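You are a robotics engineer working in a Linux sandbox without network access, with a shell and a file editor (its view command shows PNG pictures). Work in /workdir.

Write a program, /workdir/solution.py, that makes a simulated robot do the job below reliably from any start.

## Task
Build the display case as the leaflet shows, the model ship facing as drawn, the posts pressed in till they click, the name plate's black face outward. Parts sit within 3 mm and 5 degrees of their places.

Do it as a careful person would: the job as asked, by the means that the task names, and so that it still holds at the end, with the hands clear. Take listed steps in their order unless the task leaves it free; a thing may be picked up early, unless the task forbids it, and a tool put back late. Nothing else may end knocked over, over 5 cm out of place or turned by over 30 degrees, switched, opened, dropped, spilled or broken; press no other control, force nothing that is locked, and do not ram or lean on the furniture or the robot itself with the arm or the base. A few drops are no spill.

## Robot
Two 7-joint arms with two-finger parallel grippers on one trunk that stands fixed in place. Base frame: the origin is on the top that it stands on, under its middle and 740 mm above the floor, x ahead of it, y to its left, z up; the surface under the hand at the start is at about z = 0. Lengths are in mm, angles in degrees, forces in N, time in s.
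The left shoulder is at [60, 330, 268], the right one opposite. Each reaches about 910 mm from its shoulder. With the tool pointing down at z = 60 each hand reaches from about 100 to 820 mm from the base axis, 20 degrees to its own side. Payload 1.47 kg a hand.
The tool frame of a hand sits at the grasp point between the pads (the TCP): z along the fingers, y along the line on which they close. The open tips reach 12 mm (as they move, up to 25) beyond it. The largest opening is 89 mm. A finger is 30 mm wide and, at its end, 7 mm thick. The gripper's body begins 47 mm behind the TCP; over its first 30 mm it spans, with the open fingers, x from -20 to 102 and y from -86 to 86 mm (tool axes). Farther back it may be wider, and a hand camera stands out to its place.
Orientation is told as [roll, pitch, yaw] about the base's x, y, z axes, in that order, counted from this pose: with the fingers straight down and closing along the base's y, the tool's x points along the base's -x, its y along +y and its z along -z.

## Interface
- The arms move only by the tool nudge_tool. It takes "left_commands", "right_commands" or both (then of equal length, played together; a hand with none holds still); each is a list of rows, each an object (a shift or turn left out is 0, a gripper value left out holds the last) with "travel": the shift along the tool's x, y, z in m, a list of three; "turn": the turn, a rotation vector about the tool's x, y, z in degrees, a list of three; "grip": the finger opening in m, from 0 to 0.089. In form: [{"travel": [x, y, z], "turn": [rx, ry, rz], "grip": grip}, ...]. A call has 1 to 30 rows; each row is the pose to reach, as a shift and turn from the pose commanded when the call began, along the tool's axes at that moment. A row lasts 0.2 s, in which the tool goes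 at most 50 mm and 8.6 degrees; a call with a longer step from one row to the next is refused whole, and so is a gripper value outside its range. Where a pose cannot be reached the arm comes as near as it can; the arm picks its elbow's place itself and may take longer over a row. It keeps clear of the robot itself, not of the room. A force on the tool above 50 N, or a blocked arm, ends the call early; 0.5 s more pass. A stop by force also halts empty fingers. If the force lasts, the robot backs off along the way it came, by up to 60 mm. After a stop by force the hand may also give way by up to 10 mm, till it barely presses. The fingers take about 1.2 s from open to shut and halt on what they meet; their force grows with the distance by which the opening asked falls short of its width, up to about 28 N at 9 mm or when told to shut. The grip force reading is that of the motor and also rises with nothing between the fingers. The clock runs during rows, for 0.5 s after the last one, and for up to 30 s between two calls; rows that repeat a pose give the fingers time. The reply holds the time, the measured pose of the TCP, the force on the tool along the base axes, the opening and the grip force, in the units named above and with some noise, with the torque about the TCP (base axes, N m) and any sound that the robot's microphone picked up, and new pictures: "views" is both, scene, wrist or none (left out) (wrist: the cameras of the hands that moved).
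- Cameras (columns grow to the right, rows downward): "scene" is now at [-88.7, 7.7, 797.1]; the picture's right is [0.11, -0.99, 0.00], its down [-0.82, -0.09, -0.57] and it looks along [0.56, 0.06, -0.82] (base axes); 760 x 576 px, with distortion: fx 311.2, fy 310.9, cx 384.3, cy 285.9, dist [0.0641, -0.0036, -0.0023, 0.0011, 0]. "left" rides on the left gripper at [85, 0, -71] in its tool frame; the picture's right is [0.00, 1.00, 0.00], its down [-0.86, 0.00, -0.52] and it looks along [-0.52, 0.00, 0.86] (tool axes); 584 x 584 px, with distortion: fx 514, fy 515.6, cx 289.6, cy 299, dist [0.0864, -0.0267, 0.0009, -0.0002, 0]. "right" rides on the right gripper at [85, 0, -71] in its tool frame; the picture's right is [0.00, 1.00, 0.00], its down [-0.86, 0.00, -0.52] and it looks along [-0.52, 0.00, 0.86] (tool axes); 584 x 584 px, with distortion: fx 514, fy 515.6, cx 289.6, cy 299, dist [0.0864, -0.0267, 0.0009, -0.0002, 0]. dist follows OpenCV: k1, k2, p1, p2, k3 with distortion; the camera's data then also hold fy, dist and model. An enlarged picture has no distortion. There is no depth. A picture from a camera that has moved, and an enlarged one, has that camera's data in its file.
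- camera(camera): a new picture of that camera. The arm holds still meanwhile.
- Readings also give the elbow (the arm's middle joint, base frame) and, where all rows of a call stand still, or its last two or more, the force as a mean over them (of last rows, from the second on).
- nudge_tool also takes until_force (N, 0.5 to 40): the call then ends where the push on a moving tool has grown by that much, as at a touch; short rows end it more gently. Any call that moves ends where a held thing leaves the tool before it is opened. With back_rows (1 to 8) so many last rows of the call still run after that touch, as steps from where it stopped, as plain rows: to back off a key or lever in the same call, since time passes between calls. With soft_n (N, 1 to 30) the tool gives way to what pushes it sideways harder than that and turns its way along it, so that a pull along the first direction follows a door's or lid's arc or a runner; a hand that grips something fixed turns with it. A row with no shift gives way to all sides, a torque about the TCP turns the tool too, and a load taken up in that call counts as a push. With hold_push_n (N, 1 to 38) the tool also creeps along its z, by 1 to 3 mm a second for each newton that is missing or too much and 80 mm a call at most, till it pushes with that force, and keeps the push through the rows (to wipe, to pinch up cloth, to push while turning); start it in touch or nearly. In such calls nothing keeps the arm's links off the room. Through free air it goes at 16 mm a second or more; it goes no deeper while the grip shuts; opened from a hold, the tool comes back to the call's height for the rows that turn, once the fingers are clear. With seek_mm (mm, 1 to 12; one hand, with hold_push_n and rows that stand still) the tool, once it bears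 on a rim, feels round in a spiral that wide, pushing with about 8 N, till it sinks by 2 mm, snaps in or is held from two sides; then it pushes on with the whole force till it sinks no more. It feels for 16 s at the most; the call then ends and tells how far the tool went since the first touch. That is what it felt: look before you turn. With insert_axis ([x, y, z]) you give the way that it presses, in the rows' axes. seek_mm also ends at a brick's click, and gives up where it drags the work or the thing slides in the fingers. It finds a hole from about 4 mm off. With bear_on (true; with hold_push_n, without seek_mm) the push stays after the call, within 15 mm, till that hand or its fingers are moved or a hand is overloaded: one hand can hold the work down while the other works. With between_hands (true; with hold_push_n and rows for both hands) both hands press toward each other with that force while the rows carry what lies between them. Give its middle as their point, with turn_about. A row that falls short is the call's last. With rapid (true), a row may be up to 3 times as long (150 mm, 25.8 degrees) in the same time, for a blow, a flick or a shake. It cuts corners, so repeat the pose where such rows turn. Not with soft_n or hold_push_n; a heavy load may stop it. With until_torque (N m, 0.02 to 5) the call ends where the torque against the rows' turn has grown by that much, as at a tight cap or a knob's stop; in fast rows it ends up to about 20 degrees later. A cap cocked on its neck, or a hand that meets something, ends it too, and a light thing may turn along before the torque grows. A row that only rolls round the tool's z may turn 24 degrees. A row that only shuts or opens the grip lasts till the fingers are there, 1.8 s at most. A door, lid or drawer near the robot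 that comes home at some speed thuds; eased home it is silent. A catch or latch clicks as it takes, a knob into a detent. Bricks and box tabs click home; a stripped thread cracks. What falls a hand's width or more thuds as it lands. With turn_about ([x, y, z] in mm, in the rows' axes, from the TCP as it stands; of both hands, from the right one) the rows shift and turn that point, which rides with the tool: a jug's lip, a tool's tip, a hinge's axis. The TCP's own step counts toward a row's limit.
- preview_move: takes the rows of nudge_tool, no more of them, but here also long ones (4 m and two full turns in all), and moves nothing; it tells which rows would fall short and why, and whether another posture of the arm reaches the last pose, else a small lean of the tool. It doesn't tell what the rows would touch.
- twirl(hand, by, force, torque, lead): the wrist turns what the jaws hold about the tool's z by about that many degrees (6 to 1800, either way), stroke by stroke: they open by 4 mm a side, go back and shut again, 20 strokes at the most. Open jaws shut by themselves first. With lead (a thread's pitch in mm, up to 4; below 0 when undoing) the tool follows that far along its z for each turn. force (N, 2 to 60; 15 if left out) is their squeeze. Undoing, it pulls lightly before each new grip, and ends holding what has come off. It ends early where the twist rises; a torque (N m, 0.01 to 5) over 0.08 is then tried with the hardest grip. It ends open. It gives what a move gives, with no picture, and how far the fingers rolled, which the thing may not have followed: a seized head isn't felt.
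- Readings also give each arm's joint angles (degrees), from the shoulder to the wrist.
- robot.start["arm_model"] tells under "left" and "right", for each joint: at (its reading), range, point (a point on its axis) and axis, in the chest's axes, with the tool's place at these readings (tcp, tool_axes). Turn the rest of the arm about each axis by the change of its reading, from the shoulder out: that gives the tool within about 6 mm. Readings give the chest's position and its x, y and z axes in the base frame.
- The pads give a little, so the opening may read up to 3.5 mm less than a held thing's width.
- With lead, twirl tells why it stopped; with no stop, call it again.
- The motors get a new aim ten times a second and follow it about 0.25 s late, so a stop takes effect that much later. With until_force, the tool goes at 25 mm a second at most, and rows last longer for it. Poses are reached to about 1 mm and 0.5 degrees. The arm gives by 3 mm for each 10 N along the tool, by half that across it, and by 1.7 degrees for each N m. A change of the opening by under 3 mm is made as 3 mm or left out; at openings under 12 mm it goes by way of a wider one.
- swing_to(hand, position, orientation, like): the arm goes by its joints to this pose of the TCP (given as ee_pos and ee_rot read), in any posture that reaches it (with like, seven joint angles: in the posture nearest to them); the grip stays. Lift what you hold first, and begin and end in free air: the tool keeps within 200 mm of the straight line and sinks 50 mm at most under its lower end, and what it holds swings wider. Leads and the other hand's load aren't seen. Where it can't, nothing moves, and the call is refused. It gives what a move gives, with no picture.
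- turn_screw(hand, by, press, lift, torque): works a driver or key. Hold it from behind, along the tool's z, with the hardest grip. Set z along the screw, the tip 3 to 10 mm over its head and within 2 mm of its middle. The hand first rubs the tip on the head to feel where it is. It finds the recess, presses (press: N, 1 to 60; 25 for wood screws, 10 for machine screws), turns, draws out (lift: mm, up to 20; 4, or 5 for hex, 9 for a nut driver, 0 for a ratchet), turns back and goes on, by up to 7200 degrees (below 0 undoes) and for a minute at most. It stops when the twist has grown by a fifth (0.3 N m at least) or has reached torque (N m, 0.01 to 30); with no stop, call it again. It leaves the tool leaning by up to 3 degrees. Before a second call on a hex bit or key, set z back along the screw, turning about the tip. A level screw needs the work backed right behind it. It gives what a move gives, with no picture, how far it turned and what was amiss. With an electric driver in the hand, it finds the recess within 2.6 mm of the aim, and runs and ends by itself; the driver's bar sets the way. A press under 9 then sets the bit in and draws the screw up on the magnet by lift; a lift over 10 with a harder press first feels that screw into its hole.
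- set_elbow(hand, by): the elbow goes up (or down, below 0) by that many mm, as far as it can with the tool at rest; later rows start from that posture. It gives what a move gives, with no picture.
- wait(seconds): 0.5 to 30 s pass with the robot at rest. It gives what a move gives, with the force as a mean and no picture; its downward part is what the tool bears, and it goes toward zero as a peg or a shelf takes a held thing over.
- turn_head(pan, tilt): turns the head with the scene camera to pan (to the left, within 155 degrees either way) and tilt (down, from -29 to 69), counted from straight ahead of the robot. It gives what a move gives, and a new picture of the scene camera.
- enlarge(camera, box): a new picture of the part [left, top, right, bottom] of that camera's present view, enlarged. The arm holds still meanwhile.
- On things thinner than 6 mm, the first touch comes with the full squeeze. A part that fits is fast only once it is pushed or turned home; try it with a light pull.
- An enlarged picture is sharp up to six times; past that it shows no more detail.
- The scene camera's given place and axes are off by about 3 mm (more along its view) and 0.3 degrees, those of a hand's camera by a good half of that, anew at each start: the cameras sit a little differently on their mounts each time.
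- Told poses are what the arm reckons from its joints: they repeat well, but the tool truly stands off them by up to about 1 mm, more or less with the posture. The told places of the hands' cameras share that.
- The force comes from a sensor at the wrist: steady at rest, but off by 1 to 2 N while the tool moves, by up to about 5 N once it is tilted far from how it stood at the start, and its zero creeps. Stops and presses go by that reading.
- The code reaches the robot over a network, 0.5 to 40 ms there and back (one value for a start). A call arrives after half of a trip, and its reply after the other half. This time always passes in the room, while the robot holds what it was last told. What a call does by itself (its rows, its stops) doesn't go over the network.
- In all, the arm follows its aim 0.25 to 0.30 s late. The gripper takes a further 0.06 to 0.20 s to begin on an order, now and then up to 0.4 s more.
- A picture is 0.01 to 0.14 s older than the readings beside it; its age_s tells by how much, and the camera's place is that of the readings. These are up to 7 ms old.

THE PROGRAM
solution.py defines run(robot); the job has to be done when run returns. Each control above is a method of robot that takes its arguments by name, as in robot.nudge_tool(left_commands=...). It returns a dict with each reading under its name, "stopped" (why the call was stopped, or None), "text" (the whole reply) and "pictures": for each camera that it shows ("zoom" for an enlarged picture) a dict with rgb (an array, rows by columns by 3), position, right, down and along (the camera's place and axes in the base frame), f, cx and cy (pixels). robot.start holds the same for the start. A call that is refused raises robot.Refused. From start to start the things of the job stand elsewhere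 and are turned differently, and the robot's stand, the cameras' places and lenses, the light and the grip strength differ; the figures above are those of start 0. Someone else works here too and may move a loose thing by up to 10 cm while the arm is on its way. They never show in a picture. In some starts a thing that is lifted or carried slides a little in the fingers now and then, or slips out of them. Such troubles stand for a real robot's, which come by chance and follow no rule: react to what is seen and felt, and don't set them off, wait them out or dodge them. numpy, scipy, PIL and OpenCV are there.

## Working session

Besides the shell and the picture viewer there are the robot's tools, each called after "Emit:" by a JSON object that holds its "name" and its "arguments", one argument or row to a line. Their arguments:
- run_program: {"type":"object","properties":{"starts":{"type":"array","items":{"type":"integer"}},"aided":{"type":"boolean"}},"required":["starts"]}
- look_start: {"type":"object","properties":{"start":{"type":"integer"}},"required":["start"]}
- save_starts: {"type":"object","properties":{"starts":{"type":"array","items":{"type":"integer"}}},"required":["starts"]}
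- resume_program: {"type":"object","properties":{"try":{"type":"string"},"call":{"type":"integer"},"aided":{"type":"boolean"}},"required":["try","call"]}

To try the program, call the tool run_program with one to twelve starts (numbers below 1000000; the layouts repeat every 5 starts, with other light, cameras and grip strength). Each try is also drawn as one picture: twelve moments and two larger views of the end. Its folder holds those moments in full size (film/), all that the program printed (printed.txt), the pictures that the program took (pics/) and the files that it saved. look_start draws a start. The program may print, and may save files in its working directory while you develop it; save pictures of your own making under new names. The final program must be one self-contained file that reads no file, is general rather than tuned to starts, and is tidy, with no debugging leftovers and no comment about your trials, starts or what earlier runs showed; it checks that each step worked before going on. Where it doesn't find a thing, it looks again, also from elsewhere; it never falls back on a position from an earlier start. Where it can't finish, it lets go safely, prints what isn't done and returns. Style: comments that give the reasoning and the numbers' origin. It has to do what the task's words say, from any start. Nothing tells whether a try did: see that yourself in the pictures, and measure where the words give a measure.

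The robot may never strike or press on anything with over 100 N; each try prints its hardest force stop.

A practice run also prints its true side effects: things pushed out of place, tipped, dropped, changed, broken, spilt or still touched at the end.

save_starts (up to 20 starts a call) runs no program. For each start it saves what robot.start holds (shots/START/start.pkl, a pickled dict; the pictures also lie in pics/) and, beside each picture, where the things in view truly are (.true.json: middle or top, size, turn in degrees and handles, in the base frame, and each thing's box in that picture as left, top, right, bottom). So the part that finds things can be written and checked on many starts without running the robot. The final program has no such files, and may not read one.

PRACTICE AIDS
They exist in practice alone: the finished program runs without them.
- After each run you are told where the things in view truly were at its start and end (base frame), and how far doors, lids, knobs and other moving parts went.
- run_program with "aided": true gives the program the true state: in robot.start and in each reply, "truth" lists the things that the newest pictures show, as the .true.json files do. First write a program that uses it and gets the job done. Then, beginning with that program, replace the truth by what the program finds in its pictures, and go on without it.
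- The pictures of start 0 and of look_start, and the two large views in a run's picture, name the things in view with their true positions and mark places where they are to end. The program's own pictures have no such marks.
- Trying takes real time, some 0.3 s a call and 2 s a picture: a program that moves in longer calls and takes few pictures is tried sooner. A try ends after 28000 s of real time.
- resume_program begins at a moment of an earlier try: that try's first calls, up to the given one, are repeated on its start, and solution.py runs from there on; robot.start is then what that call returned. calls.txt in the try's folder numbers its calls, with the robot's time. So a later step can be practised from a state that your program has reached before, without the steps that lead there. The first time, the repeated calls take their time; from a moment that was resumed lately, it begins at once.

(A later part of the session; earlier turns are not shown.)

```bash
cd /workdir; dev/mk final; cp solution.py /tmp/final_b.py; cp -r dev /tmp/dev_b5; cat dev/p5_job.py
```

```text
# ---------------------------------------------------------------- the job

# The support of a fit: beyond doubt, worth a wider search, and the least that counts.
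SURE, DOUBTFUL, FAIR = 0.55, 0.42, 0.3
# Where to aim, one after the other, when a part lands on its seat's rim; a mouth leads in by 1.2 mm.
ASIDE = 1.2 * np.array([(0, 0), (0, 1), (0, -1), (1, 0), (-1, 0), (0, 2), (0, -2), (2, 0), (-2, 0)])
INSPECTED = ("ship", "lid", "name plate")       # these are checked by sight; posts click, and panes are felt
HIGH = 300.0                # at this height a part clears the case by 55 mm, whichever way it is held
PADS = pose((0, 0, 10))     # the middle of the pads' contact, about which a held part tips


def outlook(hand, point, height):
    """A pose at this height, turned like hand, that has the point in clear view.

    The camera sees from 2 degrees off the fingers' direction to 37, where the fingertips begin."""
    T = hand_down(0, 0, height, yaw_of(hand) + 180)
    eye, ray = apply(T, MOUNT[:3, 3]), T[:3, :3] @ turned((0, -22, 0)) @ UP
    return shifted(T, point - eye - ray * (point[2] - eye[2]) / ray[2])


class Builder:
    def __init__(self, robot):
        self.robot = robot
        self.arms = [Arm(robot, "left"), Arm(robot, "right")]
        self.arm = None         # the arm that is out over the table; the other one is parked
        self.plinth, self.post_tray, self.pane_tray, self.parts = make_kit()
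        self.stands = [self.plinth, self.post_tray, self.pane_tray]

    @property
    def held(self):
        return next((part for part in self.parts if self.arm and part.holder is self.arm), None)

    # -- finding things

    def loaded_shape(self, thing):
        """The thing's shape, hidden where the parts that stand in it are in the way."""
        load = [np.sort(apply(part.local, box), axis=0) + [[-1.5], [1.5]]
                for part in self.parts if part.holder is thing for box in part.solids]

        def shape(eye):
            edges, solids = thing.shape(eye)
            return edges, solids + load
        return shape

    def floor(self, point):
        """The height of what a loose part stands on there: a tray's floor or the table."""
        for tray in (self.post_tray, self.pane_tray):
            if tray.T is not None and (np.abs(apply(inv(tray.T), point)[:2]) < tray.top[:2]).all():
                return 5.0
        return 0.0

    def settle(self, thing, view, T, span=20.0):
        """The best fit of a standing thing within span mm of T, and its support."""
        shape = self.loaded_shape(thing)
        if thing.holder is None:
            T = at_height(T, self.floor(T[:3, 3]) if isinstance(thing, Part) else 0.0)
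        poses = [T @ upright(0, 0, 0, turn) for turn in (-1.6, -0.8, 0, 0.8, 1.6)]
        freedom, lens = (2, 2, thing.give, 0, 0, 1), (0, 0, view.doubt, 0, 0, 0)
        fits = [fit([view], rough, shape, freedom, (3, 2, 1.5), lens=lens)[:2]
                for rough in (T, *sweep(view, poses, shape, span * np.eye(3)[:2]))]
        return max(fits, key=lambda found: found[1] - 0.008 * gap(found[0], T)[0])     # in doubt, the nearer one

    def crowded(self, part, T):
        """Whether the part at T would stand in something else, by more than the scene camera's error of 6 mm."""
        others = [box for thing in self.stands + self.parts if thing is not part and thing.T is not None
                  for box in set_at(thing.T, thing.solids)]
        return free_way(set_at(T, [part.body], (-6, -6, -2)), others, -UP) < 0

    def search(self, thing, view, middle, radius):
        """Fits of a standing thing within radius of middle, as (pose, support, worth), the best first."""
        half_x, half_y, x, z = thing.top
        small = isinstance(thing, Part)
        foot = self.floor(middle) if small else 0.0
        found = []
        # In a wide space, many a corner of something else looks like a small part's top.
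        count = 14 if small and radius > 100 else 4
        for rough in rectangles(view, half_x, half_y, foot + z, middle, radius, count):
            ways = []
            for turn in (0, 180):
                T, support = self.settle(thing, view, rough @ upright(0, 0, 0, turn) @ pose((-x, 0, 0)), span=5)
                as_before = thing.T is not None and gap(T, thing.T)[1] < 45
                ways.append((T, support, likeness(view, T, thing.marks or thing.shape)[0] + 0.08 * as_before))
            T, support, marks = max(ways, key=lambda way: way[1] + 2 * way[2])
            found.append((T, support, support + marks - 0.3 * (small and self.crowded(thing, T))))
        return sorted(found, key=lambda f: -f[2]) or [(pose(middle), 0.0, 0.0)]

    def scene(self, close_on=None, radius=0.0):
        """The scene camera's picture, or the part of it that shows radius mm round a point."""
        view = View(self.robot.camera(camera="scene")["pictures"]["scene"])
        if close_on is None:
            return view
        size = np.array(view.rgb.shape[1::-1])
        # A box of under 130 pixels would be enlarged beyond what is sharp.
        half = np.clip(radius * view.f[0] / np.linalg.norm(close_on - view.eye) * 1.2, 65, size.min() / 2)
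        middle = np.clip(view.pixels(close_on), half, size - half)
        box = [int(edge) for edge in (*(middle - half), *(middle + half))]
        return View(self.robot.enlarge(camera="scene", box=box)["pictures"]["zoom"])

    def survey(self, thing, middle, radius):
        """Find a thing with the scene camera, turning the head while the views leave a doubt."""
        if self.arm:
            self.park(self.arm)
        size = np.hypot(*thing.top[:2])
        toward = np.degrees(np.arctan2(middle[1], middle[0]))
        close = []
        for pan in (None, toward, toward + 30, toward - 30):
            if pan is not None:
                self.robot.turn_head(pan=float(pan), tilt=55.0)
            # A wide search is only rough, so each place that comes near the best gets an enlarged picture.
            wide = self.search(thing, self.scene(middle if radius < 300 else None, radius + size), middle, radius)
            close += [self.search(thing, self.scene(T[:3, 3], size + 40), T[:3, 3], 25)[0]
                      for T, _, worth in wide[:4] if worth > wide[0][2] - 0.3]
            T, support, _ = max(close, key=lambda found: found[2])
            if support > SURE:
                break
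        if support < DOUBTFUL:
            raise Mishap(f"the {thing.name} is nowhere to be seen")
        thing.holder, thing.local = None, T

    def look(self):
        """A picture of the working hand's camera; a held part's pose is brought up to date by it."""
        view, part = self.arm.look(), self.held
        if part:
            self.follow(part, view)
            view.blockers += [(part.T, np.array(low) - 2, np.array(high) + 2) for low, high in part.solids]
        return view

    def follow(self, part, view):
        """Fit the held part: it may have slid down between the pads, or tipped about them."""
        if part.shape is None:
            return
        pads = raised(self.arm.T @ PADS, 0)
        spins = np.arange(-12, 12.1, 1.5) if part.name == "lid" else [0]        # the lid's knob is round

        def fitted(T, reaches):
            # One picture tells little along its line of sight; what settles that is that things slide downward.
            freedom = (0.35, 0.5, 1.5, 0.3, 0.8, 2 if len(spins) > 1 else 0.3)
            T, support, _ = fit([view], T, part.shape, freedom, reaches, inv(T) @ pads)
            return T, support - 0.003 * sum(gap(T, part.T))

        T, support = fitted(part.T, (6, 4, 2.5, 1.5, 1.5))
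        for aside, tips in ((2, np.arange(-9, 9.1, 1.0)), (15, np.arange(-24, 24.1, 1.5))):
            if support < (SURE if aside == 2 else DOUBTFUL):
                poses = [pads @ offset((0, 0, 9, 0, tip, 0)) @ upright(0, 0, 0, spin) @ inv(pads) @ part.T
                         for tip in tips for spin in (spins if aside == 2 else [0])]
                rough = sweep(view, poses, part.shape, (aside * pads[:3, 0], 17 * UP), count=6)
                T, support = max((T, support), *(fitted(R, (3, 2, 1.5, 1.5)) for R in rough), key=lambda f: f[1])
        if support > FAIR:
            part.local = inv(self.arm.T) @ T

    def locate(self, thing, hand, at, height):
        """Look at the thing from above, with its point at in clear view, and take its pose from that.

        Someone may have moved it by 100 mm; then it is sought, and looked at anew."""
        least = FAIR if thing in self.stands else 0.5       # other things bear out up to 0.4 of a small part's edges
        for _ in range(5):
            self.travel(outlook(hand, apply(thing.T, at), height), height)
            view = self.look()
            T, support = self.settle(thing, view, thing.T)
            if support < SURE:
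                T, support = max((T, support), self.search(thing, view, thing.T[:3, 3], 125)[0][:2], key=lambda f: f[1])
            if support < least:
                self.survey(thing, thing.T[:3, 3], 200)
                continue
            moved, angle = gap(T, thing.T)
            thing.local = T
            if moved < 15 and angle < 10:
                return view
        raise Mishap(f"the {thing.name} is not seen clearly")

    def still_there(self, thing, view):
        """Whether a closer picture, which shows only a part of the thing, agrees with its pose."""
        shape = self.loaded_shape(thing)
        T, support, _ = fit([view], thing.T, shape, (0.3, 0.3, 0.3, 0, 0, 0.1), (3, 2, 1.5), trust=1.0)
        if support > SURE and gap(T, thing.T)[0] < 1.0:
            thing.local = at_height(T, thing.T[2, 3])
            return True
        return fit([view], thing.T, shape, (0.8, 0.8, 0.8, 0, 0, 0.2), (6, 4, 2.5), trust=1.0)[1] > FAIR

    def calibrate(self):
        """Find the hand camera's true mount, which is off by up to 4 mm.

        The hand turns over the plinth: an error of the mount turns with it, the plinth does not."""
        arm, plinth = self.arm, self.plinth
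        for _ in range(3):
            ahead = arm.bearing(plinth.T) + 180
            hands = [hand_down(*plinth.T[:2, 3], 200, ahead + turn) for turn in (-110, 0, 110)]
            views = [self.locate(plinth, hand, (0, 0, 22), 200) for hand in hands]
            T, support, fix = fit(views, plinth.T, self.loaded_shape(plinth), (30, 30, 0.1, 0.05, 0.05, 20),
                                  (14, 8, 5, 3, 2, 1.5), lens=(2, 2, 2, 0.2, 0.2, 0.2))
            if support > SURE:
                plinth.local = upright(*T[:2, 3], 0, yaw_of(T))
                arm.mount, arm.calibrated = arm.mount @ fix, True
                return
        raise Mishap(f"the {arm.side} hand's views of the plinth do not agree")

    # -- moving about

    def travel(self, T, height):
        """Go to T: straight if it is near, else up to height, across, and down."""
        arm = self.arm
        out, over = raised(arm.aim, height), raised(T, height)
        if np.linalg.norm((out - over)[:2, 3]) > 10 or gap(out, over)[1] > 8:
            arm.go(out)
            arm.go(over)
        arm.go(T)

    def park(self, arm):
        self.swing(arm, arm.parking)

    def swing(self, arm, T):
        """A swing may sag by 50 mm, so it starts where the hand and its load would still clear the case."""
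        height = HIGH if lean_of(arm.aim) > 20 or (self.held and arm is self.arm) else 225
        if arm.z < height - 5:
            arm.line(at_height(arm.aim, height))
        if arm.swing(T):
            return
        # Where the direct way is refused, the way by the parking place is mostly open.
        if not arm.swing(arm.parking):
            arm.go(arm.parking)
        if not arm.swing(T):
            raise Mishap(f"the {arm.side} hand cannot get to {np.round(T[:3, 3])}")

    def plan(self, part):
        """The arm, the grasp and the seat: what is in easy reach, by the arm at work if it is near enough."""
        def cost(choice):
            arm, grasp, seat = choice
            ends = [part.T @ grasp, self.plinth.T @ seat @ grasp]
            poses = ends + [raised(T, part.clear) for T in ends]
            poses += [outlook(T, thing.T[:3, 3], max(part.clear, 225)) for T, thing in zip(ends, (part, self.plinth))]
            reach = max(np.linalg.norm((T[:3, 3] - arm.shoulder)[:2]) for T in ends)
            twist = sum(abs(wrap(yaw_of(T) - arm.bearing(T))) for T in ends)
            return 50 * max(12 - min(map(arm.ease, poses)), 0) + reach - 100 * (arm is self.arm) + twist / 10

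        return min(itertools.product(self.arms, part.grasps, part.seats), key=cost)

    def take_turn(self, arm):
        if self.arm is not arm:
            if self.arm:
                self.park(self.arm)
            self.arm = arm
        if not arm.calibrated:
            self.calibrate()

    # -- the steps for one part

    def pick(self, part, grasp):
        arm, stand = self.arm, part.holder or part
        height = max(part.clear, 225)
        arm.grip(part.opening)
        self.swing(arm, outlook(part.T @ grasp, part.T[:3, 3], height))
        self.locate(stand, part.T @ grasp, (inv(stand.T) @ part.T)[:3, 3], height)
        self.travel(backed(part.T @ grasp, 45), part.clear)
        view = self.look()
        T = part.T
        if part.shape:
            if part.holder in (self.post_tray, self.pane_tray):
                view.blockers += [(stand.T, *rack) for rack in stand.shape(UP)[1]]
            T, support = self.settle(part, view, T, span=5)
            if support < FAIR:
                raise Mishap(f"the {part.name} is not where it was")
        elif not self.still_there(stand, view):
            raise Mishap(f"the {stand.name} is not where it was")
        else:
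            T = part.T
        self.check_side(part, view, T)
        G = T @ grasp
        arm.line(backed(G, 40))
        if arm.touch(G, 8) and gap(arm.T, G)[0] > 3:
            raise Mishap(f"the fingers met something on the way to the {part.name}")
        self.close_on(part, arm, G, grasp, part.width)
        arm.line(shifted(arm.aim, 20 * UP), step=8)

    def check_side(self, part, view, T):
        """The name plate's label must show where it would at T; if not, the plate has to be turned."""
        if part.name != "name plate":
            return
        shares = [plate_colours([view], part.flipped(T, axis)) for axis in range(3)]
        shares[2] += 0.05       # in doubt, it stands upright
        if max(shares) > plate_colours([view], T) + 0.25:
            part.local, part.lost = part.flipped(part.local, np.argmax(shares)), part is self.held
            raise Mishap("the name plate is the wrong way round")

    def close_on(self, part, arm, G, grasp, width):
        """Shut the hand, which has been sent to G for this grasp."""
        arm.grip(0)
        if abs(arm.width - width) > 2:
            raise Mishap(f"the fingers closed to {arm.width} mm, not on the {part.name}")
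        if not self.held:
            part.rest = part.T
        # The pads centre the part and square it to them; only its place along them is as found.
        off = inv(arm.T) @ G
        part.holder, part.local = arm, offset((off[0, 3], 0, off[2, 3], 0, turn_of(off)[1], 0)) @ inv(grasp)
        self.arm, arm.pinch, part.misses = arm, arm.width, 0

    def seated(self, part):
        """The hand's pose that has the held part in its seat; after each miss, a little to another side."""
        return self.plinth.T @ part.seat @ pose((*ASIDE[part.misses % len(ASIDE)], 0)) @ inv(part.local)

    def carry(self, part):
        """Bring the part to 4 mm over its seat's mouth."""
        arm = self.arm
        for _ in range(3):
            self.locate(self.plinth, self.seated(part), (0, 0, 22), max(part.clear, 225))
            # The leaning hand comes in along its fingers, under the lid's edge; 25 mm leave room for a slide.
            self.travel(backed(shifted(self.seated(part), UP * (part.depth + 4)), 25), part.clear)
            view = self.look()
            if self.still_there(self.plinth, view):
                break
        self.check_side(part, view, part.T)
        arm.touch(shifted(self.seated(part), UP * (part.depth + 4)), 4)

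    def insert(self, part):
        """Lower the part till it bears. One that lands on the mouth's bevel is led in by a firmer push."""
        arm, clicks = self.arm, self.arm.clicks
        enough = 4.0 if part.name == "post" else 2.5        # a post bears on its catch 1 to 2.5 mm over its seat

        def short():
            return arm.z - self.seated(part)[2, 3]

        for force in (5, 8, 12) if part.shape else (5, 7):      # more would tip a pane, unseen, in the fingers
            if short() > enough:
                arm.touch(shifted(self.seated(part), -4 * UP), force, step=3)
        if short() > enough:
            self.look()     # it may only have slid in the fingers
        # A pane that went most of the way is in its grooves, and pressing on its top will tell the rest.
        if short() > (enough if part.shape else 35):
            over = short()
            part.misses += 1
            # A pane that stops elsewhere than on the posts' tops, or there again and again, has shifted in the fingers.
            part.lost = part.shape is None and (abs(over - 91) > 2.5 or part.misses % 5 == 0)
            raise Mishap(f"the {part.name} stops {over:.0f} mm over its seat")
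        part.down = abs(short()) < enough
        if part.name == "post":
            for force in (14, 18, 22):
                if arm.clicks == clicks:
                    arm.press(force)
            part.down = arm.clicks > clicks

    def release(self, part):
        arm = self.arm
        arm.grip(part.opening)
        part.holder, part.local, part.placed = self.plinth, part.seat, True
        arm.line(backed(arm.aim, 45), step=15)

    def press_home(self, part):
        """Press on the part's top with the shut fingertips, which also tells its height."""
        arm, clicks = self.arm, self.arm.clicks
        top = 104 if part.name == "post" else 90
        T = hand_down(*apply(part.T, (0, 0, top + 25.1)), yaw_of(arm.aim) + 180)
        arm.go(at_height(arm.aim, T[2, 3] + 35))
        arm.grip(0)
        arm.go(shifted(T, 35 * UP))
        arm.touch(shifted(T, -4 * UP), 6)
        if part.name == "post":
            for force in (16, 22, 30):
                if arm.clicks == clicks:
                    arm.press(force)
        over = arm.z - T[2, 3]
        arm.line(shifted(arm.aim, 20 * UP), step=15)
        if abs(over) > 2.5:
            raise Mishap(f"the {part.name} does not go home")
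        part.down = True

    def inspect(self, part):
        """See that a part sits in its seat (the task allows 3 mm and 5 degrees); if not, it is to be taken again."""
        for plinth_moved in (False, True):
            view = self.locate(self.plinth, self.arm.aim, (0, 0, 22), 225) if plinth_moved else self.look()
            T = self.settle(part, view, part.T, span=12)[0]
            T, support, _ = fit([view], T, part.shape, (2, 2, 1, 1, 1, 2), (3, 2, 1.5))
            far, angle = gap(T, part.T)
            if support > FAIR and far < 2.5 and angle < 4:
                return
        part.placed = False
        raise Mishap(f"the {part.name} is not seen in its seat")

    def fit_in(self, part):
        if part.lost:
            Rescue(self, part).run()
        if not part.placed:
            if not self.held:
                arm, grasp, part.seat = self.plan(part)
                self.take_turn(arm)
                self.pick(part, grasp)
            self.carry(part)
            self.insert(part)
            self.release(part)
        if not part.down:
            self.press_home(part)
        if part.name in INSPECTED:
            self.inspect(part)

    def recover(self, part, again):
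        """Get into a state from which the part can be tried again; again tells that this is not its first mishap."""
        arm = self.arm
        if self.held and abs(arm.width - arm.pinch) < 2:
            if arm.z < part.clear:
                arm.line(shifted(arm.aim, UP * min(part.depth + 5, part.clear - arm.z)), step=10)
            return
        if self.held:
            x, y, z = (inv(self.plinth.T @ part.seat) @ part.T)[:3, 3]
            if np.hypot(x, y) < 4 and z < part.depth - min(part.depth / 2, 15):     # it slipped within its seat
                part.holder, part.local, part.placed = self.plinth, part.seat, True
                part.down = part.name in INSPECTED
            else:
                part.holder, part.local, part.lost = None, part.T, True
        elif again:
            part.holder, part.local, part.lost = None, part.T, True
            part.placed = part.down = False
        self.withdraw(arm, max(arm.width, part.opening))

    def withdraw(self, arm, opening):
        """Open the hand and draw it back along its fingers. Unless it is to work on from there, it is parked."""
        arm.grip(opening)
        with contextlib.suppress(Mishap):       # a part of the way will do
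            arm.line(backed(arm.T, 60), step=15)
        if lean_of(arm.aim) > 20 or arm is not self.arm:
            self.park(arm)

    def give_up(self):
        """Set a held part down where it was taken from, and take the hands away."""
        part, arm = self.held, self.arm
        if part:
            T = part.rest @ inv(part.local)
            with contextlib.suppress(Mishap):
                self.swing(arm, at_height(T if lean_of(T) < 30 else raised(T, 0), HIGH))
            with contextlib.suppress(Mishap):
                arm.touch(at_height(arm.aim, 20), 5, step=10)
            part.holder, part.local = None, part.T
            with contextlib.suppress(Mishap):
                self.withdraw(arm, min(arm.width + 20, 89))
        for arm in self.arms:
            with contextlib.suppress(Mishap):
                self.park(arm)

    def build(self):
        for arm in self.arms:
            arm.go(at_height(arm.aim, 340))     # over the leaflet, which is 265 mm high
            self.park(arm)
        for thing in self.stands:
            self.survey(thing, np.array([480.0, 0, 0]), 650)
        for part in self.parts:
            try:
                if part.T is None:
                    self.survey(part, self.post_tray.T[:3, 3], 220)
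            except Mishap:      # then the hand's camera is to seek it, from that tray outward
                part.local, part.lost = self.post_tray.T, True
        # Each hand that has work to do is calibrated while the plinth is bare; the first to work goes last.
        needed = [self.plan(part)[0] for part in self.parts]
        for arm in sorted(set(needed), key=needed.index, reverse=True):
            self.take_turn(arm)
        for part in self.parts:
            for tries in range(1, 17):
                try:
                    self.fit_in(part)
                    break
                except Mishap as mishap:
                    print(f"{part.name}: {mishap}")
                    if tries == 16 or isinstance(mishap, Hopeless):
                        raise
                    self.recover(part, again=tries > 1)
        self.park(self.arm)
```

```bash
cd /workdir; cat dev/p0_doc.py dev/p1_geom.py dev/p2_arm.py
```

```text
"""Builds the display case in the leaflet's order: ship, posts, backdrop, panes, lid, name plate.

Finding. The scene camera finds the plinth, the trays and the loose parts by fitting their edges
to its pictures. Before each grasp and each seating the hand's camera fits them again from close
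by, since the seats leave about a millimetre and since someone may have moved a thing meanwhile.

Seating. A part is taken from above and lowered till it bears. The hand's height tells whether it
is in its seat; a post is pressed till it clicks, and ship, lid and name plate are checked by sight.

Mishaps. A part that slides in the fingers is measured there anew. One that falls is sought, taken
up as it lies, and passed from hand to hand till it is held as its seat needs.

Lengths are in mm, angles in degrees and forces in N; poses are in the base frame unless told otherwise.
"""

import contextlib
import copy
import dataclasses
import functools
import itertools
import re

import cv2
import numpy as np
from scipy.spatial.transform import Rotation

UP = np.array([0.0, 0.0, 1.0])
TOOL_DOWN = np.diag([-1.0, 1.0, -1.0])      # the tool's axes at roll = pitch = yaw = 0


class Mishap(Exception):
    """A step went wrong; the message says how. It may be tried again."""


class Hopeless(Mishap):
    """A mishap that another try would not mend."""


# ---------------------------------------------------------------- poses (4 x 4 matrices, mm)

def pose(place=(0, 0, 0), axes=None):
    T = np.eye(4)
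    T[:3, 3] = place
    if axes is not None:
        T[:3, :3] = axes
    return T


def turned(vector):
    """Axes turned by a rotation vector in degrees."""
    return Rotation.from_rotvec(np.asarray(vector, float), degrees=True).as_matrix()


def turn_of(axes):
    return Rotation.from_matrix(axes[:3, :3]).as_rotvec(degrees=True)


def upright(x, y, z, yaw):
    return pose((x, y, z), turned((0, 0, yaw)))


def hand_down(x, y, z, yaw, lean=0.0):
    """Fingers down. At yaw 0 the camera is on the -x side; lean tips the wrist to that side."""
    return pose((x, y, z), turned((0, 0, yaw)) @ turned((0, -lean, 0)) @ TOOL_DOWN)


def offset(six):
    return pose(six[:3], turned(six[3:6]))


def shifted(T, by):
    return pose(T[:3, 3] + by, T[:3, :3])


def at_height(T, z):
    return shifted(T, UP * (z - T[2, 3]))


def backed(T, by):
    """The tool's pose drawn back along its fingers."""
    return T @ pose((0, 0, -by))


def raised(T, z):
    """The tool's pose with the fingers straight down, lifted to height z if it is lower."""
    return hand_down(*T[:2, 3], max(T[2, 3], z), yaw_of(T) + 180)


def apply(T, points):
    return np.asarray(points, float) @ T[:3, :3].T + T[:3, 3]


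def inv(T):
    return pose(-T[:3, :3].T @ T[:3, 3], T[:3, :3].T)


def yaw_of(T):
    return np.degrees(np.arctan2(T[1, 0], T[0, 0]))


def lean_of(T):
    """The angle between the tool's fingers and straight down."""
    return np.degrees(np.arccos(np.clip(-T[2, 2], -1, 1)))


def wrap(angle, period=360.0):
    return (angle + period / 2) % period - period / 2


def gap(A, B):
    """Distance (mm) and angle (degrees) between two poses."""
    return (np.linalg.norm(A[:3, 3] - B[:3, 3]),
            np.linalg.norm(turn_of(A[:3, :3].T @ B[:3, :3])))


# ---------------------------------------------------------------- boxes: (low, high), or (pose, low, high)

def boxed(half_x, half_y, low, high, x=0.0, y=0.0):
    return (x - half_x, y - half_y, low), (x + half_x, y + half_y, high)


def set_at(T, boxes, margin=0.0):
    return [(T, np.subtract(low, margin), np.add(high, margin)) for low, high in boxes]


def depth_in(boxes, points):
    """How deep each point lies in any of the boxes; below 0, how far outside them all."""
    places = ((apply(inv(T), points), low, high) for T, low, high in boxes)
    return np.max([np.minimum(local - low, high - local).min(1) for local, low, high in places], axis=0)


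def free_way(movers, standing, way, start=-150.0):
    """How far the movers, coming from start, get along the unit vector way before they meet a box.

    Two boxes overlap while they do so along all their axes and the cross products of these."""
    def spans(boxes):
        axes = np.array([T[:3, :3].T for T, _, _ in boxes])
        low, high = np.array([box[1:] for box in boxes], float).transpose(1, 0, 2)
        middles = np.einsum("ni,nij->nj", (low + high) / 2, axes) + [T[:3, 3] for T, _, _ in boxes]
        return middles, axes, axes * (high - low)[..., None] / 2

    (a, axes_a, half_a), (b, axes_b, half_b) = spans(movers), spans(standing)
    axes_a, axes_b = np.broadcast_arrays(axes_a[:, None], axes_b[None])
    crossed = np.cross(axes_a[:, :, :, None], axes_b[:, :, None]).reshape(len(a), len(b), 9, 3)
    tests = np.concatenate([axes_a, axes_b, crossed], 2).swapaxes(2, 3)
    reach = np.abs(half_a[:, None] @ tests).sum(2) + np.abs(half_b[None] @ tests).sum(2) + 1e-5
    apart, speed = ((b[None] - a[:, None])[:, :, None] @ tests)[:, :, 0], way @ tests
    speed[np.abs(speed) < 1e-9] = 1e-9
    enter, leave = np.sort([(apart - reach) / speed, (apart + reach) / speed], 0)
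    enter, leave = enter.max(-1), leave.min(-1)
    return enter[(enter < leave) & (leave > start)].min(initial=np.inf)


# ---------------------------------------------------------------- one arm

TOUCHED = "on the row's line"        # the reply's words for a call that until_force has ended
MOUNT = pose((85, 0, -70.7), turned((0, -31.13, 0)) @ turned((0, 0, 90)))     # a hand's camera, nominally


def fingertip(width):
    """How far the tips reach beyond the TCP at this opening: they swing forward as they close."""
    return np.interp(width, (25, 40, 62, 70, 89), (25.1, 24.3, 20.7, 18.7, 12.6))


def hand_boxes(width, opening):
    """Boxes round all that a hand takes up while it closes from opening to width, as the cameras show it."""
    tip, stroke = fingertip(width), (opening - width) / 2
    fingers = [boxed(half_x, (thick + stroke) / 2, -75, tip - back, y=side * (width + thick + stroke) / 2)
               for side in (-1, 1) for half_x, thick, back in ((15, 7, 0), (10, 13, 5), (12, 28, 33), (12, 42, 52))]
    links = boxed(10, width / 2, -47, tip - 33)
    body = [boxed(20, 58, -80, -47), boxed(32, 58, -130, -80), boxed(10, 20, -112, -80, x=-38),
            boxed(45, 45, -280, -130)]
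    camera = [boxed(17, 21, -100, -62, x=86), boxed(25, 5, -115, -85, x=52)]
    return [*fingers, links, *body, *camera]


class Arm:
    def __init__(self, robot, side):
        self.robot, self.side = robot, side
        self.sign = 1 if side == "left" else -1
        model = robot.start["arm_model"][side]
        chest = pose(robot.start["chest position"], np.array(robot.start["chest axes"]).T)
        self.zero = np.array(model["at"])
        self.range = np.array(model["range"])
        self.points = apply(chest, model["point"])
        self.axes = np.array(model["axis"]) @ chest[:3, :3].T
        tool = Rotation.from_matrix(np.array(model["tool_axes"]).T).as_matrix()
        self.tool0 = chest @ pose(model["tcp"], tool)
        self.shoulder = self.points[0]
        self.parking = hand_down(450, self.sign * 420, 330, 180)    # clear of the other arm and of the head's view
        self.mount = MOUNT
        self.calibrated = False
        self.clicks = 0
        self.pinch = 0.0        # the opening when the fingers last closed on a part
        self.read(robot.start)
        self.forget_aim()

    def read(self, reply):
        s = self.side
        axes = Rotation.from_euler("xyz", reply[s + "_ee_rot"], degrees=True).as_matrix()
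        self.T = pose(reply[s + "_ee_pos"], axes @ TOOL_DOWN)
        self.force = np.array(reply[s + "_contact_force"])
        self.width = reply[s + "_grip_width"]
        self.joints = np.array(reply[s + "_joint angles"])
        self.clicks += bool(re.search(r"heard:.*(snap|click)", reply.get("text", "")))

    @property
    def z(self):
        return self.T[2, 3]

    # -- kinematics

    def forward(self, joints):
        """The tool's pose and its Jacobian (mm and degrees per degree) at these joint angles."""
        M, points, axes = np.eye(4), [], []
        for point, axis, by in zip(self.points, self.axes, joints - self.zero):
            points.append(apply(M, point))
            axes.append(M[:3, :3] @ axis)
            R = turned(axis * by)
            M = M @ pose(point - R @ point, R)
        T, axes = M @ self.tool0, np.array(axes)
        return T, np.hstack([np.radians(np.cross(axes, T[:3, 3] - points)), axes]).T

    def posture(self, T):
        """Joint angles for T with the elbow on top, or None out of reach.

        A high elbow keeps the links over everything on the table and away from the walls. The
        shoulder's housing juts out inward at 270 mm, the height of the leaflet's top corners;
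        with joint 1 at 18 degrees or more it is turned away from them."""
        bearing = self.bearing(T)
        inward = -self.sign * bearing
        first = max(inward, min(18.0, inward + 30))
        roll = wrap(yaw_of(T) - bearing)
        q = np.array([first, 0, inward - first, 110, 0, 70, self.sign * roll])
        for _ in range(40):
            now, J = self.forward(q)
            miss = np.r_[T[:3, 3] - now[:3, 3], turn_of(T[:3, :3] @ now[:3, :3].T)]
            if np.abs(miss).max() < 0.2:
                q[6] = wrap(q[6])
                return q
            J = J[:, 1:]
            step = np.linalg.solve(J.T @ J + 0.01 * np.eye(6), J.T @ miss)
            q[1:] += step * min(1.0, 25 / np.abs(step).max())
        return None

    def ease(self, T):
        """Degrees that the tightest joint has to spare at T; below 0 where T is out of reach."""
        q = self.posture(T)
        if q is None:
            return -1.0
        spare = np.minimum(q - self.range[:, 0], self.range[:, 1] - q)
        spare[3] = min(spare[3], q[3] - 28)     # the arm is stretched out at 23 degrees
        spare[1] = min(spare[1], 3 * (q[1] + 49))       # leaning back, the upper arm leaves the table's space
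        if q[0] > 30:                           # reaching across, a low upper arm nears the leaflet's corner
            spare[1] = min(spare[1], 58 - q[1])
        return spare.min()

    def bearing(self, T):
        """The direction from the shoulder to T, seen from above."""
        out = T[:3, 3] - self.shoulder
        return np.degrees(np.arctan2(out[1], out[0]))

    # -- motion

    def rows(self, poses, grip=None, **options):
        """Play these poses of the tool (base frame) as the rows of one call; tells why it stopped."""
        steps = [inv(self.aim) @ T for T in poses]
        rows = [{"travel": (S[:3, 3] / 1000).tolist(), "turn": turn_of(S).tolist()} for S in steps]
        if grip is not None:
            for row in rows:
                row["grip"] = grip / 1000
        try:
            reply = self.robot.nudge_tool(**{self.side + "_commands": rows}, **options)
        except self.robot.Refused as refusal:
            raise Mishap(refusal) from None
        self.read(reply)
        self.follow_aim(poses[-1], reply["stopped"], "hold_push_n" in options)
        return reply["stopped"]

    def forget_aim(self):
        self.aim, self.doubt = self.T, np.diag([1.0] * 3 + [0.2] * 3) ** 2

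    def follow_aim(self, asked, stopped, pushed):
        """Keep track of the commanded pose, from which rows count but which no reading tells.

        The tool stands up to 0.5 mm and 0.25 degrees off it, and 0.25 degrees make 1.3 mm on a
        way of 300 mm. So a Kalman filter averages the readings after moves through free air."""
        way = asked[:3, 3] - self.aim[:3, 3]
        length = np.linalg.norm(way)
        far, angle = gap(self.T, asked)
        touched = stopped and TOUCHED in stopped and length > 0
        if not touched and not pushed and (stopped or far > 8 or angle > 3):
            return self.forget_aim()
        lever = np.eye(6)
        lever[:3, 3:] = np.radians(np.cross(np.eye(3), way)).T
        self.doubt = lever @ self.doubt @ lever.T + np.diag([0.03] * 3 + [0.004] * 3) ** 2
        self.aim = asked
        miss = np.r_[self.T[:3, 3] - asked[:3, 3], turn_of(self.T[:3, :3] @ asked[:3, :3].T)]
        if pushed:
            self.aim = shifted(asked, miss[:3])
            self.doubt[:3, :3] += np.eye(3) * 3.0 ** 2
        elif touched:
            self.aim = shifted(asked, way * (way @ miss[:3]) / length ** 2)
            self.doubt[:3, :3] += np.outer(way, way) / length ** 2
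        elif length > 3 and np.linalg.norm(self.force) < 2.0:
            gain = self.doubt @ np.linalg.inv(self.doubt + np.diag([0.35] * 3 + [0.35] * 3) ** 2)
            fix = gain @ miss
            self.aim = pose(asked[:3, 3] + fix[:3], turned(fix[3:]) @ asked[:3, :3])
            self.doubt = self.doubt - gain @ self.doubt

    def along_line(self, T, shares):
        D = inv(self.aim) @ T
        return [self.aim @ pose(D[:3, 3] * s, turned(turn_of(D) * s)) for s in shares]

    def rows_needed(self, T, step):
        far, angle = gap(self.aim, T)
        return int(np.ceil(max(far / step, angle / 8, 1e-6)))       # a row may turn 8.6 degrees

    def line(self, T, step=40.0):
        """One straight move that starts and ends gently, so that a held part is not flung.

        A push leaves the commanded pose up to 10 mm deeper than the tool, so the move after it
        ends short and takes a second go."""
        for _ in range(2):
            n = self.rows_needed(T, step)
            speeds = np.r_[0.35, 0.7, np.ones(n - 1), 0.6, 0.25] if n > 1 else np.ones(1)
            stopped = self.rows(self.along_line(T, np.cumsum(speeds) / speeds.sum()))
            if stopped:
                raise Mishap(stopped)
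            if gap(self.T, T)[0] < 4:
                return
        raise Mishap(f"the {self.side} hand fell short of {np.round(T[:3, 3])}")

    def touch(self, T, force, step=5.0):
        """Go slowly toward T till the tool meets that force (N); tells whether it did."""
        n = min(self.rows_needed(T, step), 30)
        stopped = self.rows(self.along_line(T, np.arange(1, n + 1) / n), until_force=force)
        if stopped and TOUCHED not in stopped:
            raise Mishap(stopped)
        if not stopped and gap(self.T, T)[0] > 12:
            raise Mishap(f"the {self.side} hand fell short of {np.round(T[:3, 3])}")
        return bool(stopped)

    def press(self, force):
        self.rows([self.aim] * 4, hold_push_n=force)

    def grip(self, width):
        self.rows([self.aim], width)

    def go(self, T, step=40.0):
        """A straight move of any length; the wrist turns the way that joint 7 has room for."""
        start, q = self.aim, self.posture(T)
        if q is None:
            raise Mishap(f"the {self.side} hand cannot reach {np.round(T[:3, 3])}")
        if max(gap(start, T)) < 0.1:
            return
        about = self.sign * (q[6] - self.joints[6]) + wrap(self.bearing(T) - self.bearing(start))
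        spin = about + wrap(yaw_of(T) - yaw_of(start) - about)
        lean = turn_of(start[:3, :3].T @ turned((0, 0, -spin)) @ T[:3, :3])
        way = T[:3, 3] - start[:3, 3]
        legs = int(np.ceil(max(np.linalg.norm(way) / step / 22, abs(spin) / 150, 1e-6)))    # 30 rows a call
        for s in np.arange(1, legs + 1) / legs:
            axes = turned((0, 0, spin * s)) @ start[:3, :3] @ turned(lean * s)
            self.line(pose(start[:3, 3] + way * s, axes), step)

    def swing(self, T):
        """Go to T by the joints, which also sets a drifted elbow right again; tells whether the arm did."""
        q = self.posture(T)
        if q is None:
            return False
        angles = Rotation.from_matrix(T[:3, :3] @ TOOL_DOWN).as_euler("xyz", degrees=True)
        try:
            reply = self.robot.swing_to(hand=self.side, position=T[:3, 3].tolist(),
                                        orientation=angles.tolist(), like=q.tolist())
        except self.robot.Refused:
            return False
        self.read(reply)
        self.forget_aim()
        if reply["stopped"]:
            raise Mishap(reply["stopped"])
        return True

    def look(self):
        """A picture of the hand's camera, once the arm has settled.

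        The camera's told place lies up to 1 mm beside where the TCP's reading puts it. Moves go by
        the latter, so the place is taken from it; the camera's axes are the finer ones."""
        self.read(self.robot.wait(seconds=0.8))
        view = View(self.robot.camera(camera=self.side)["pictures"][self.side])
        self.T = pose(self.T[:3, 3], view.T[:3, :3] @ MOUNT[:3, :3].T)
        view.T, view.doubt = self.T @ self.mount, 0.0 if self.calibrated else 3.0
        view.blockers = fingers(self.T, self.width)
        return view
```

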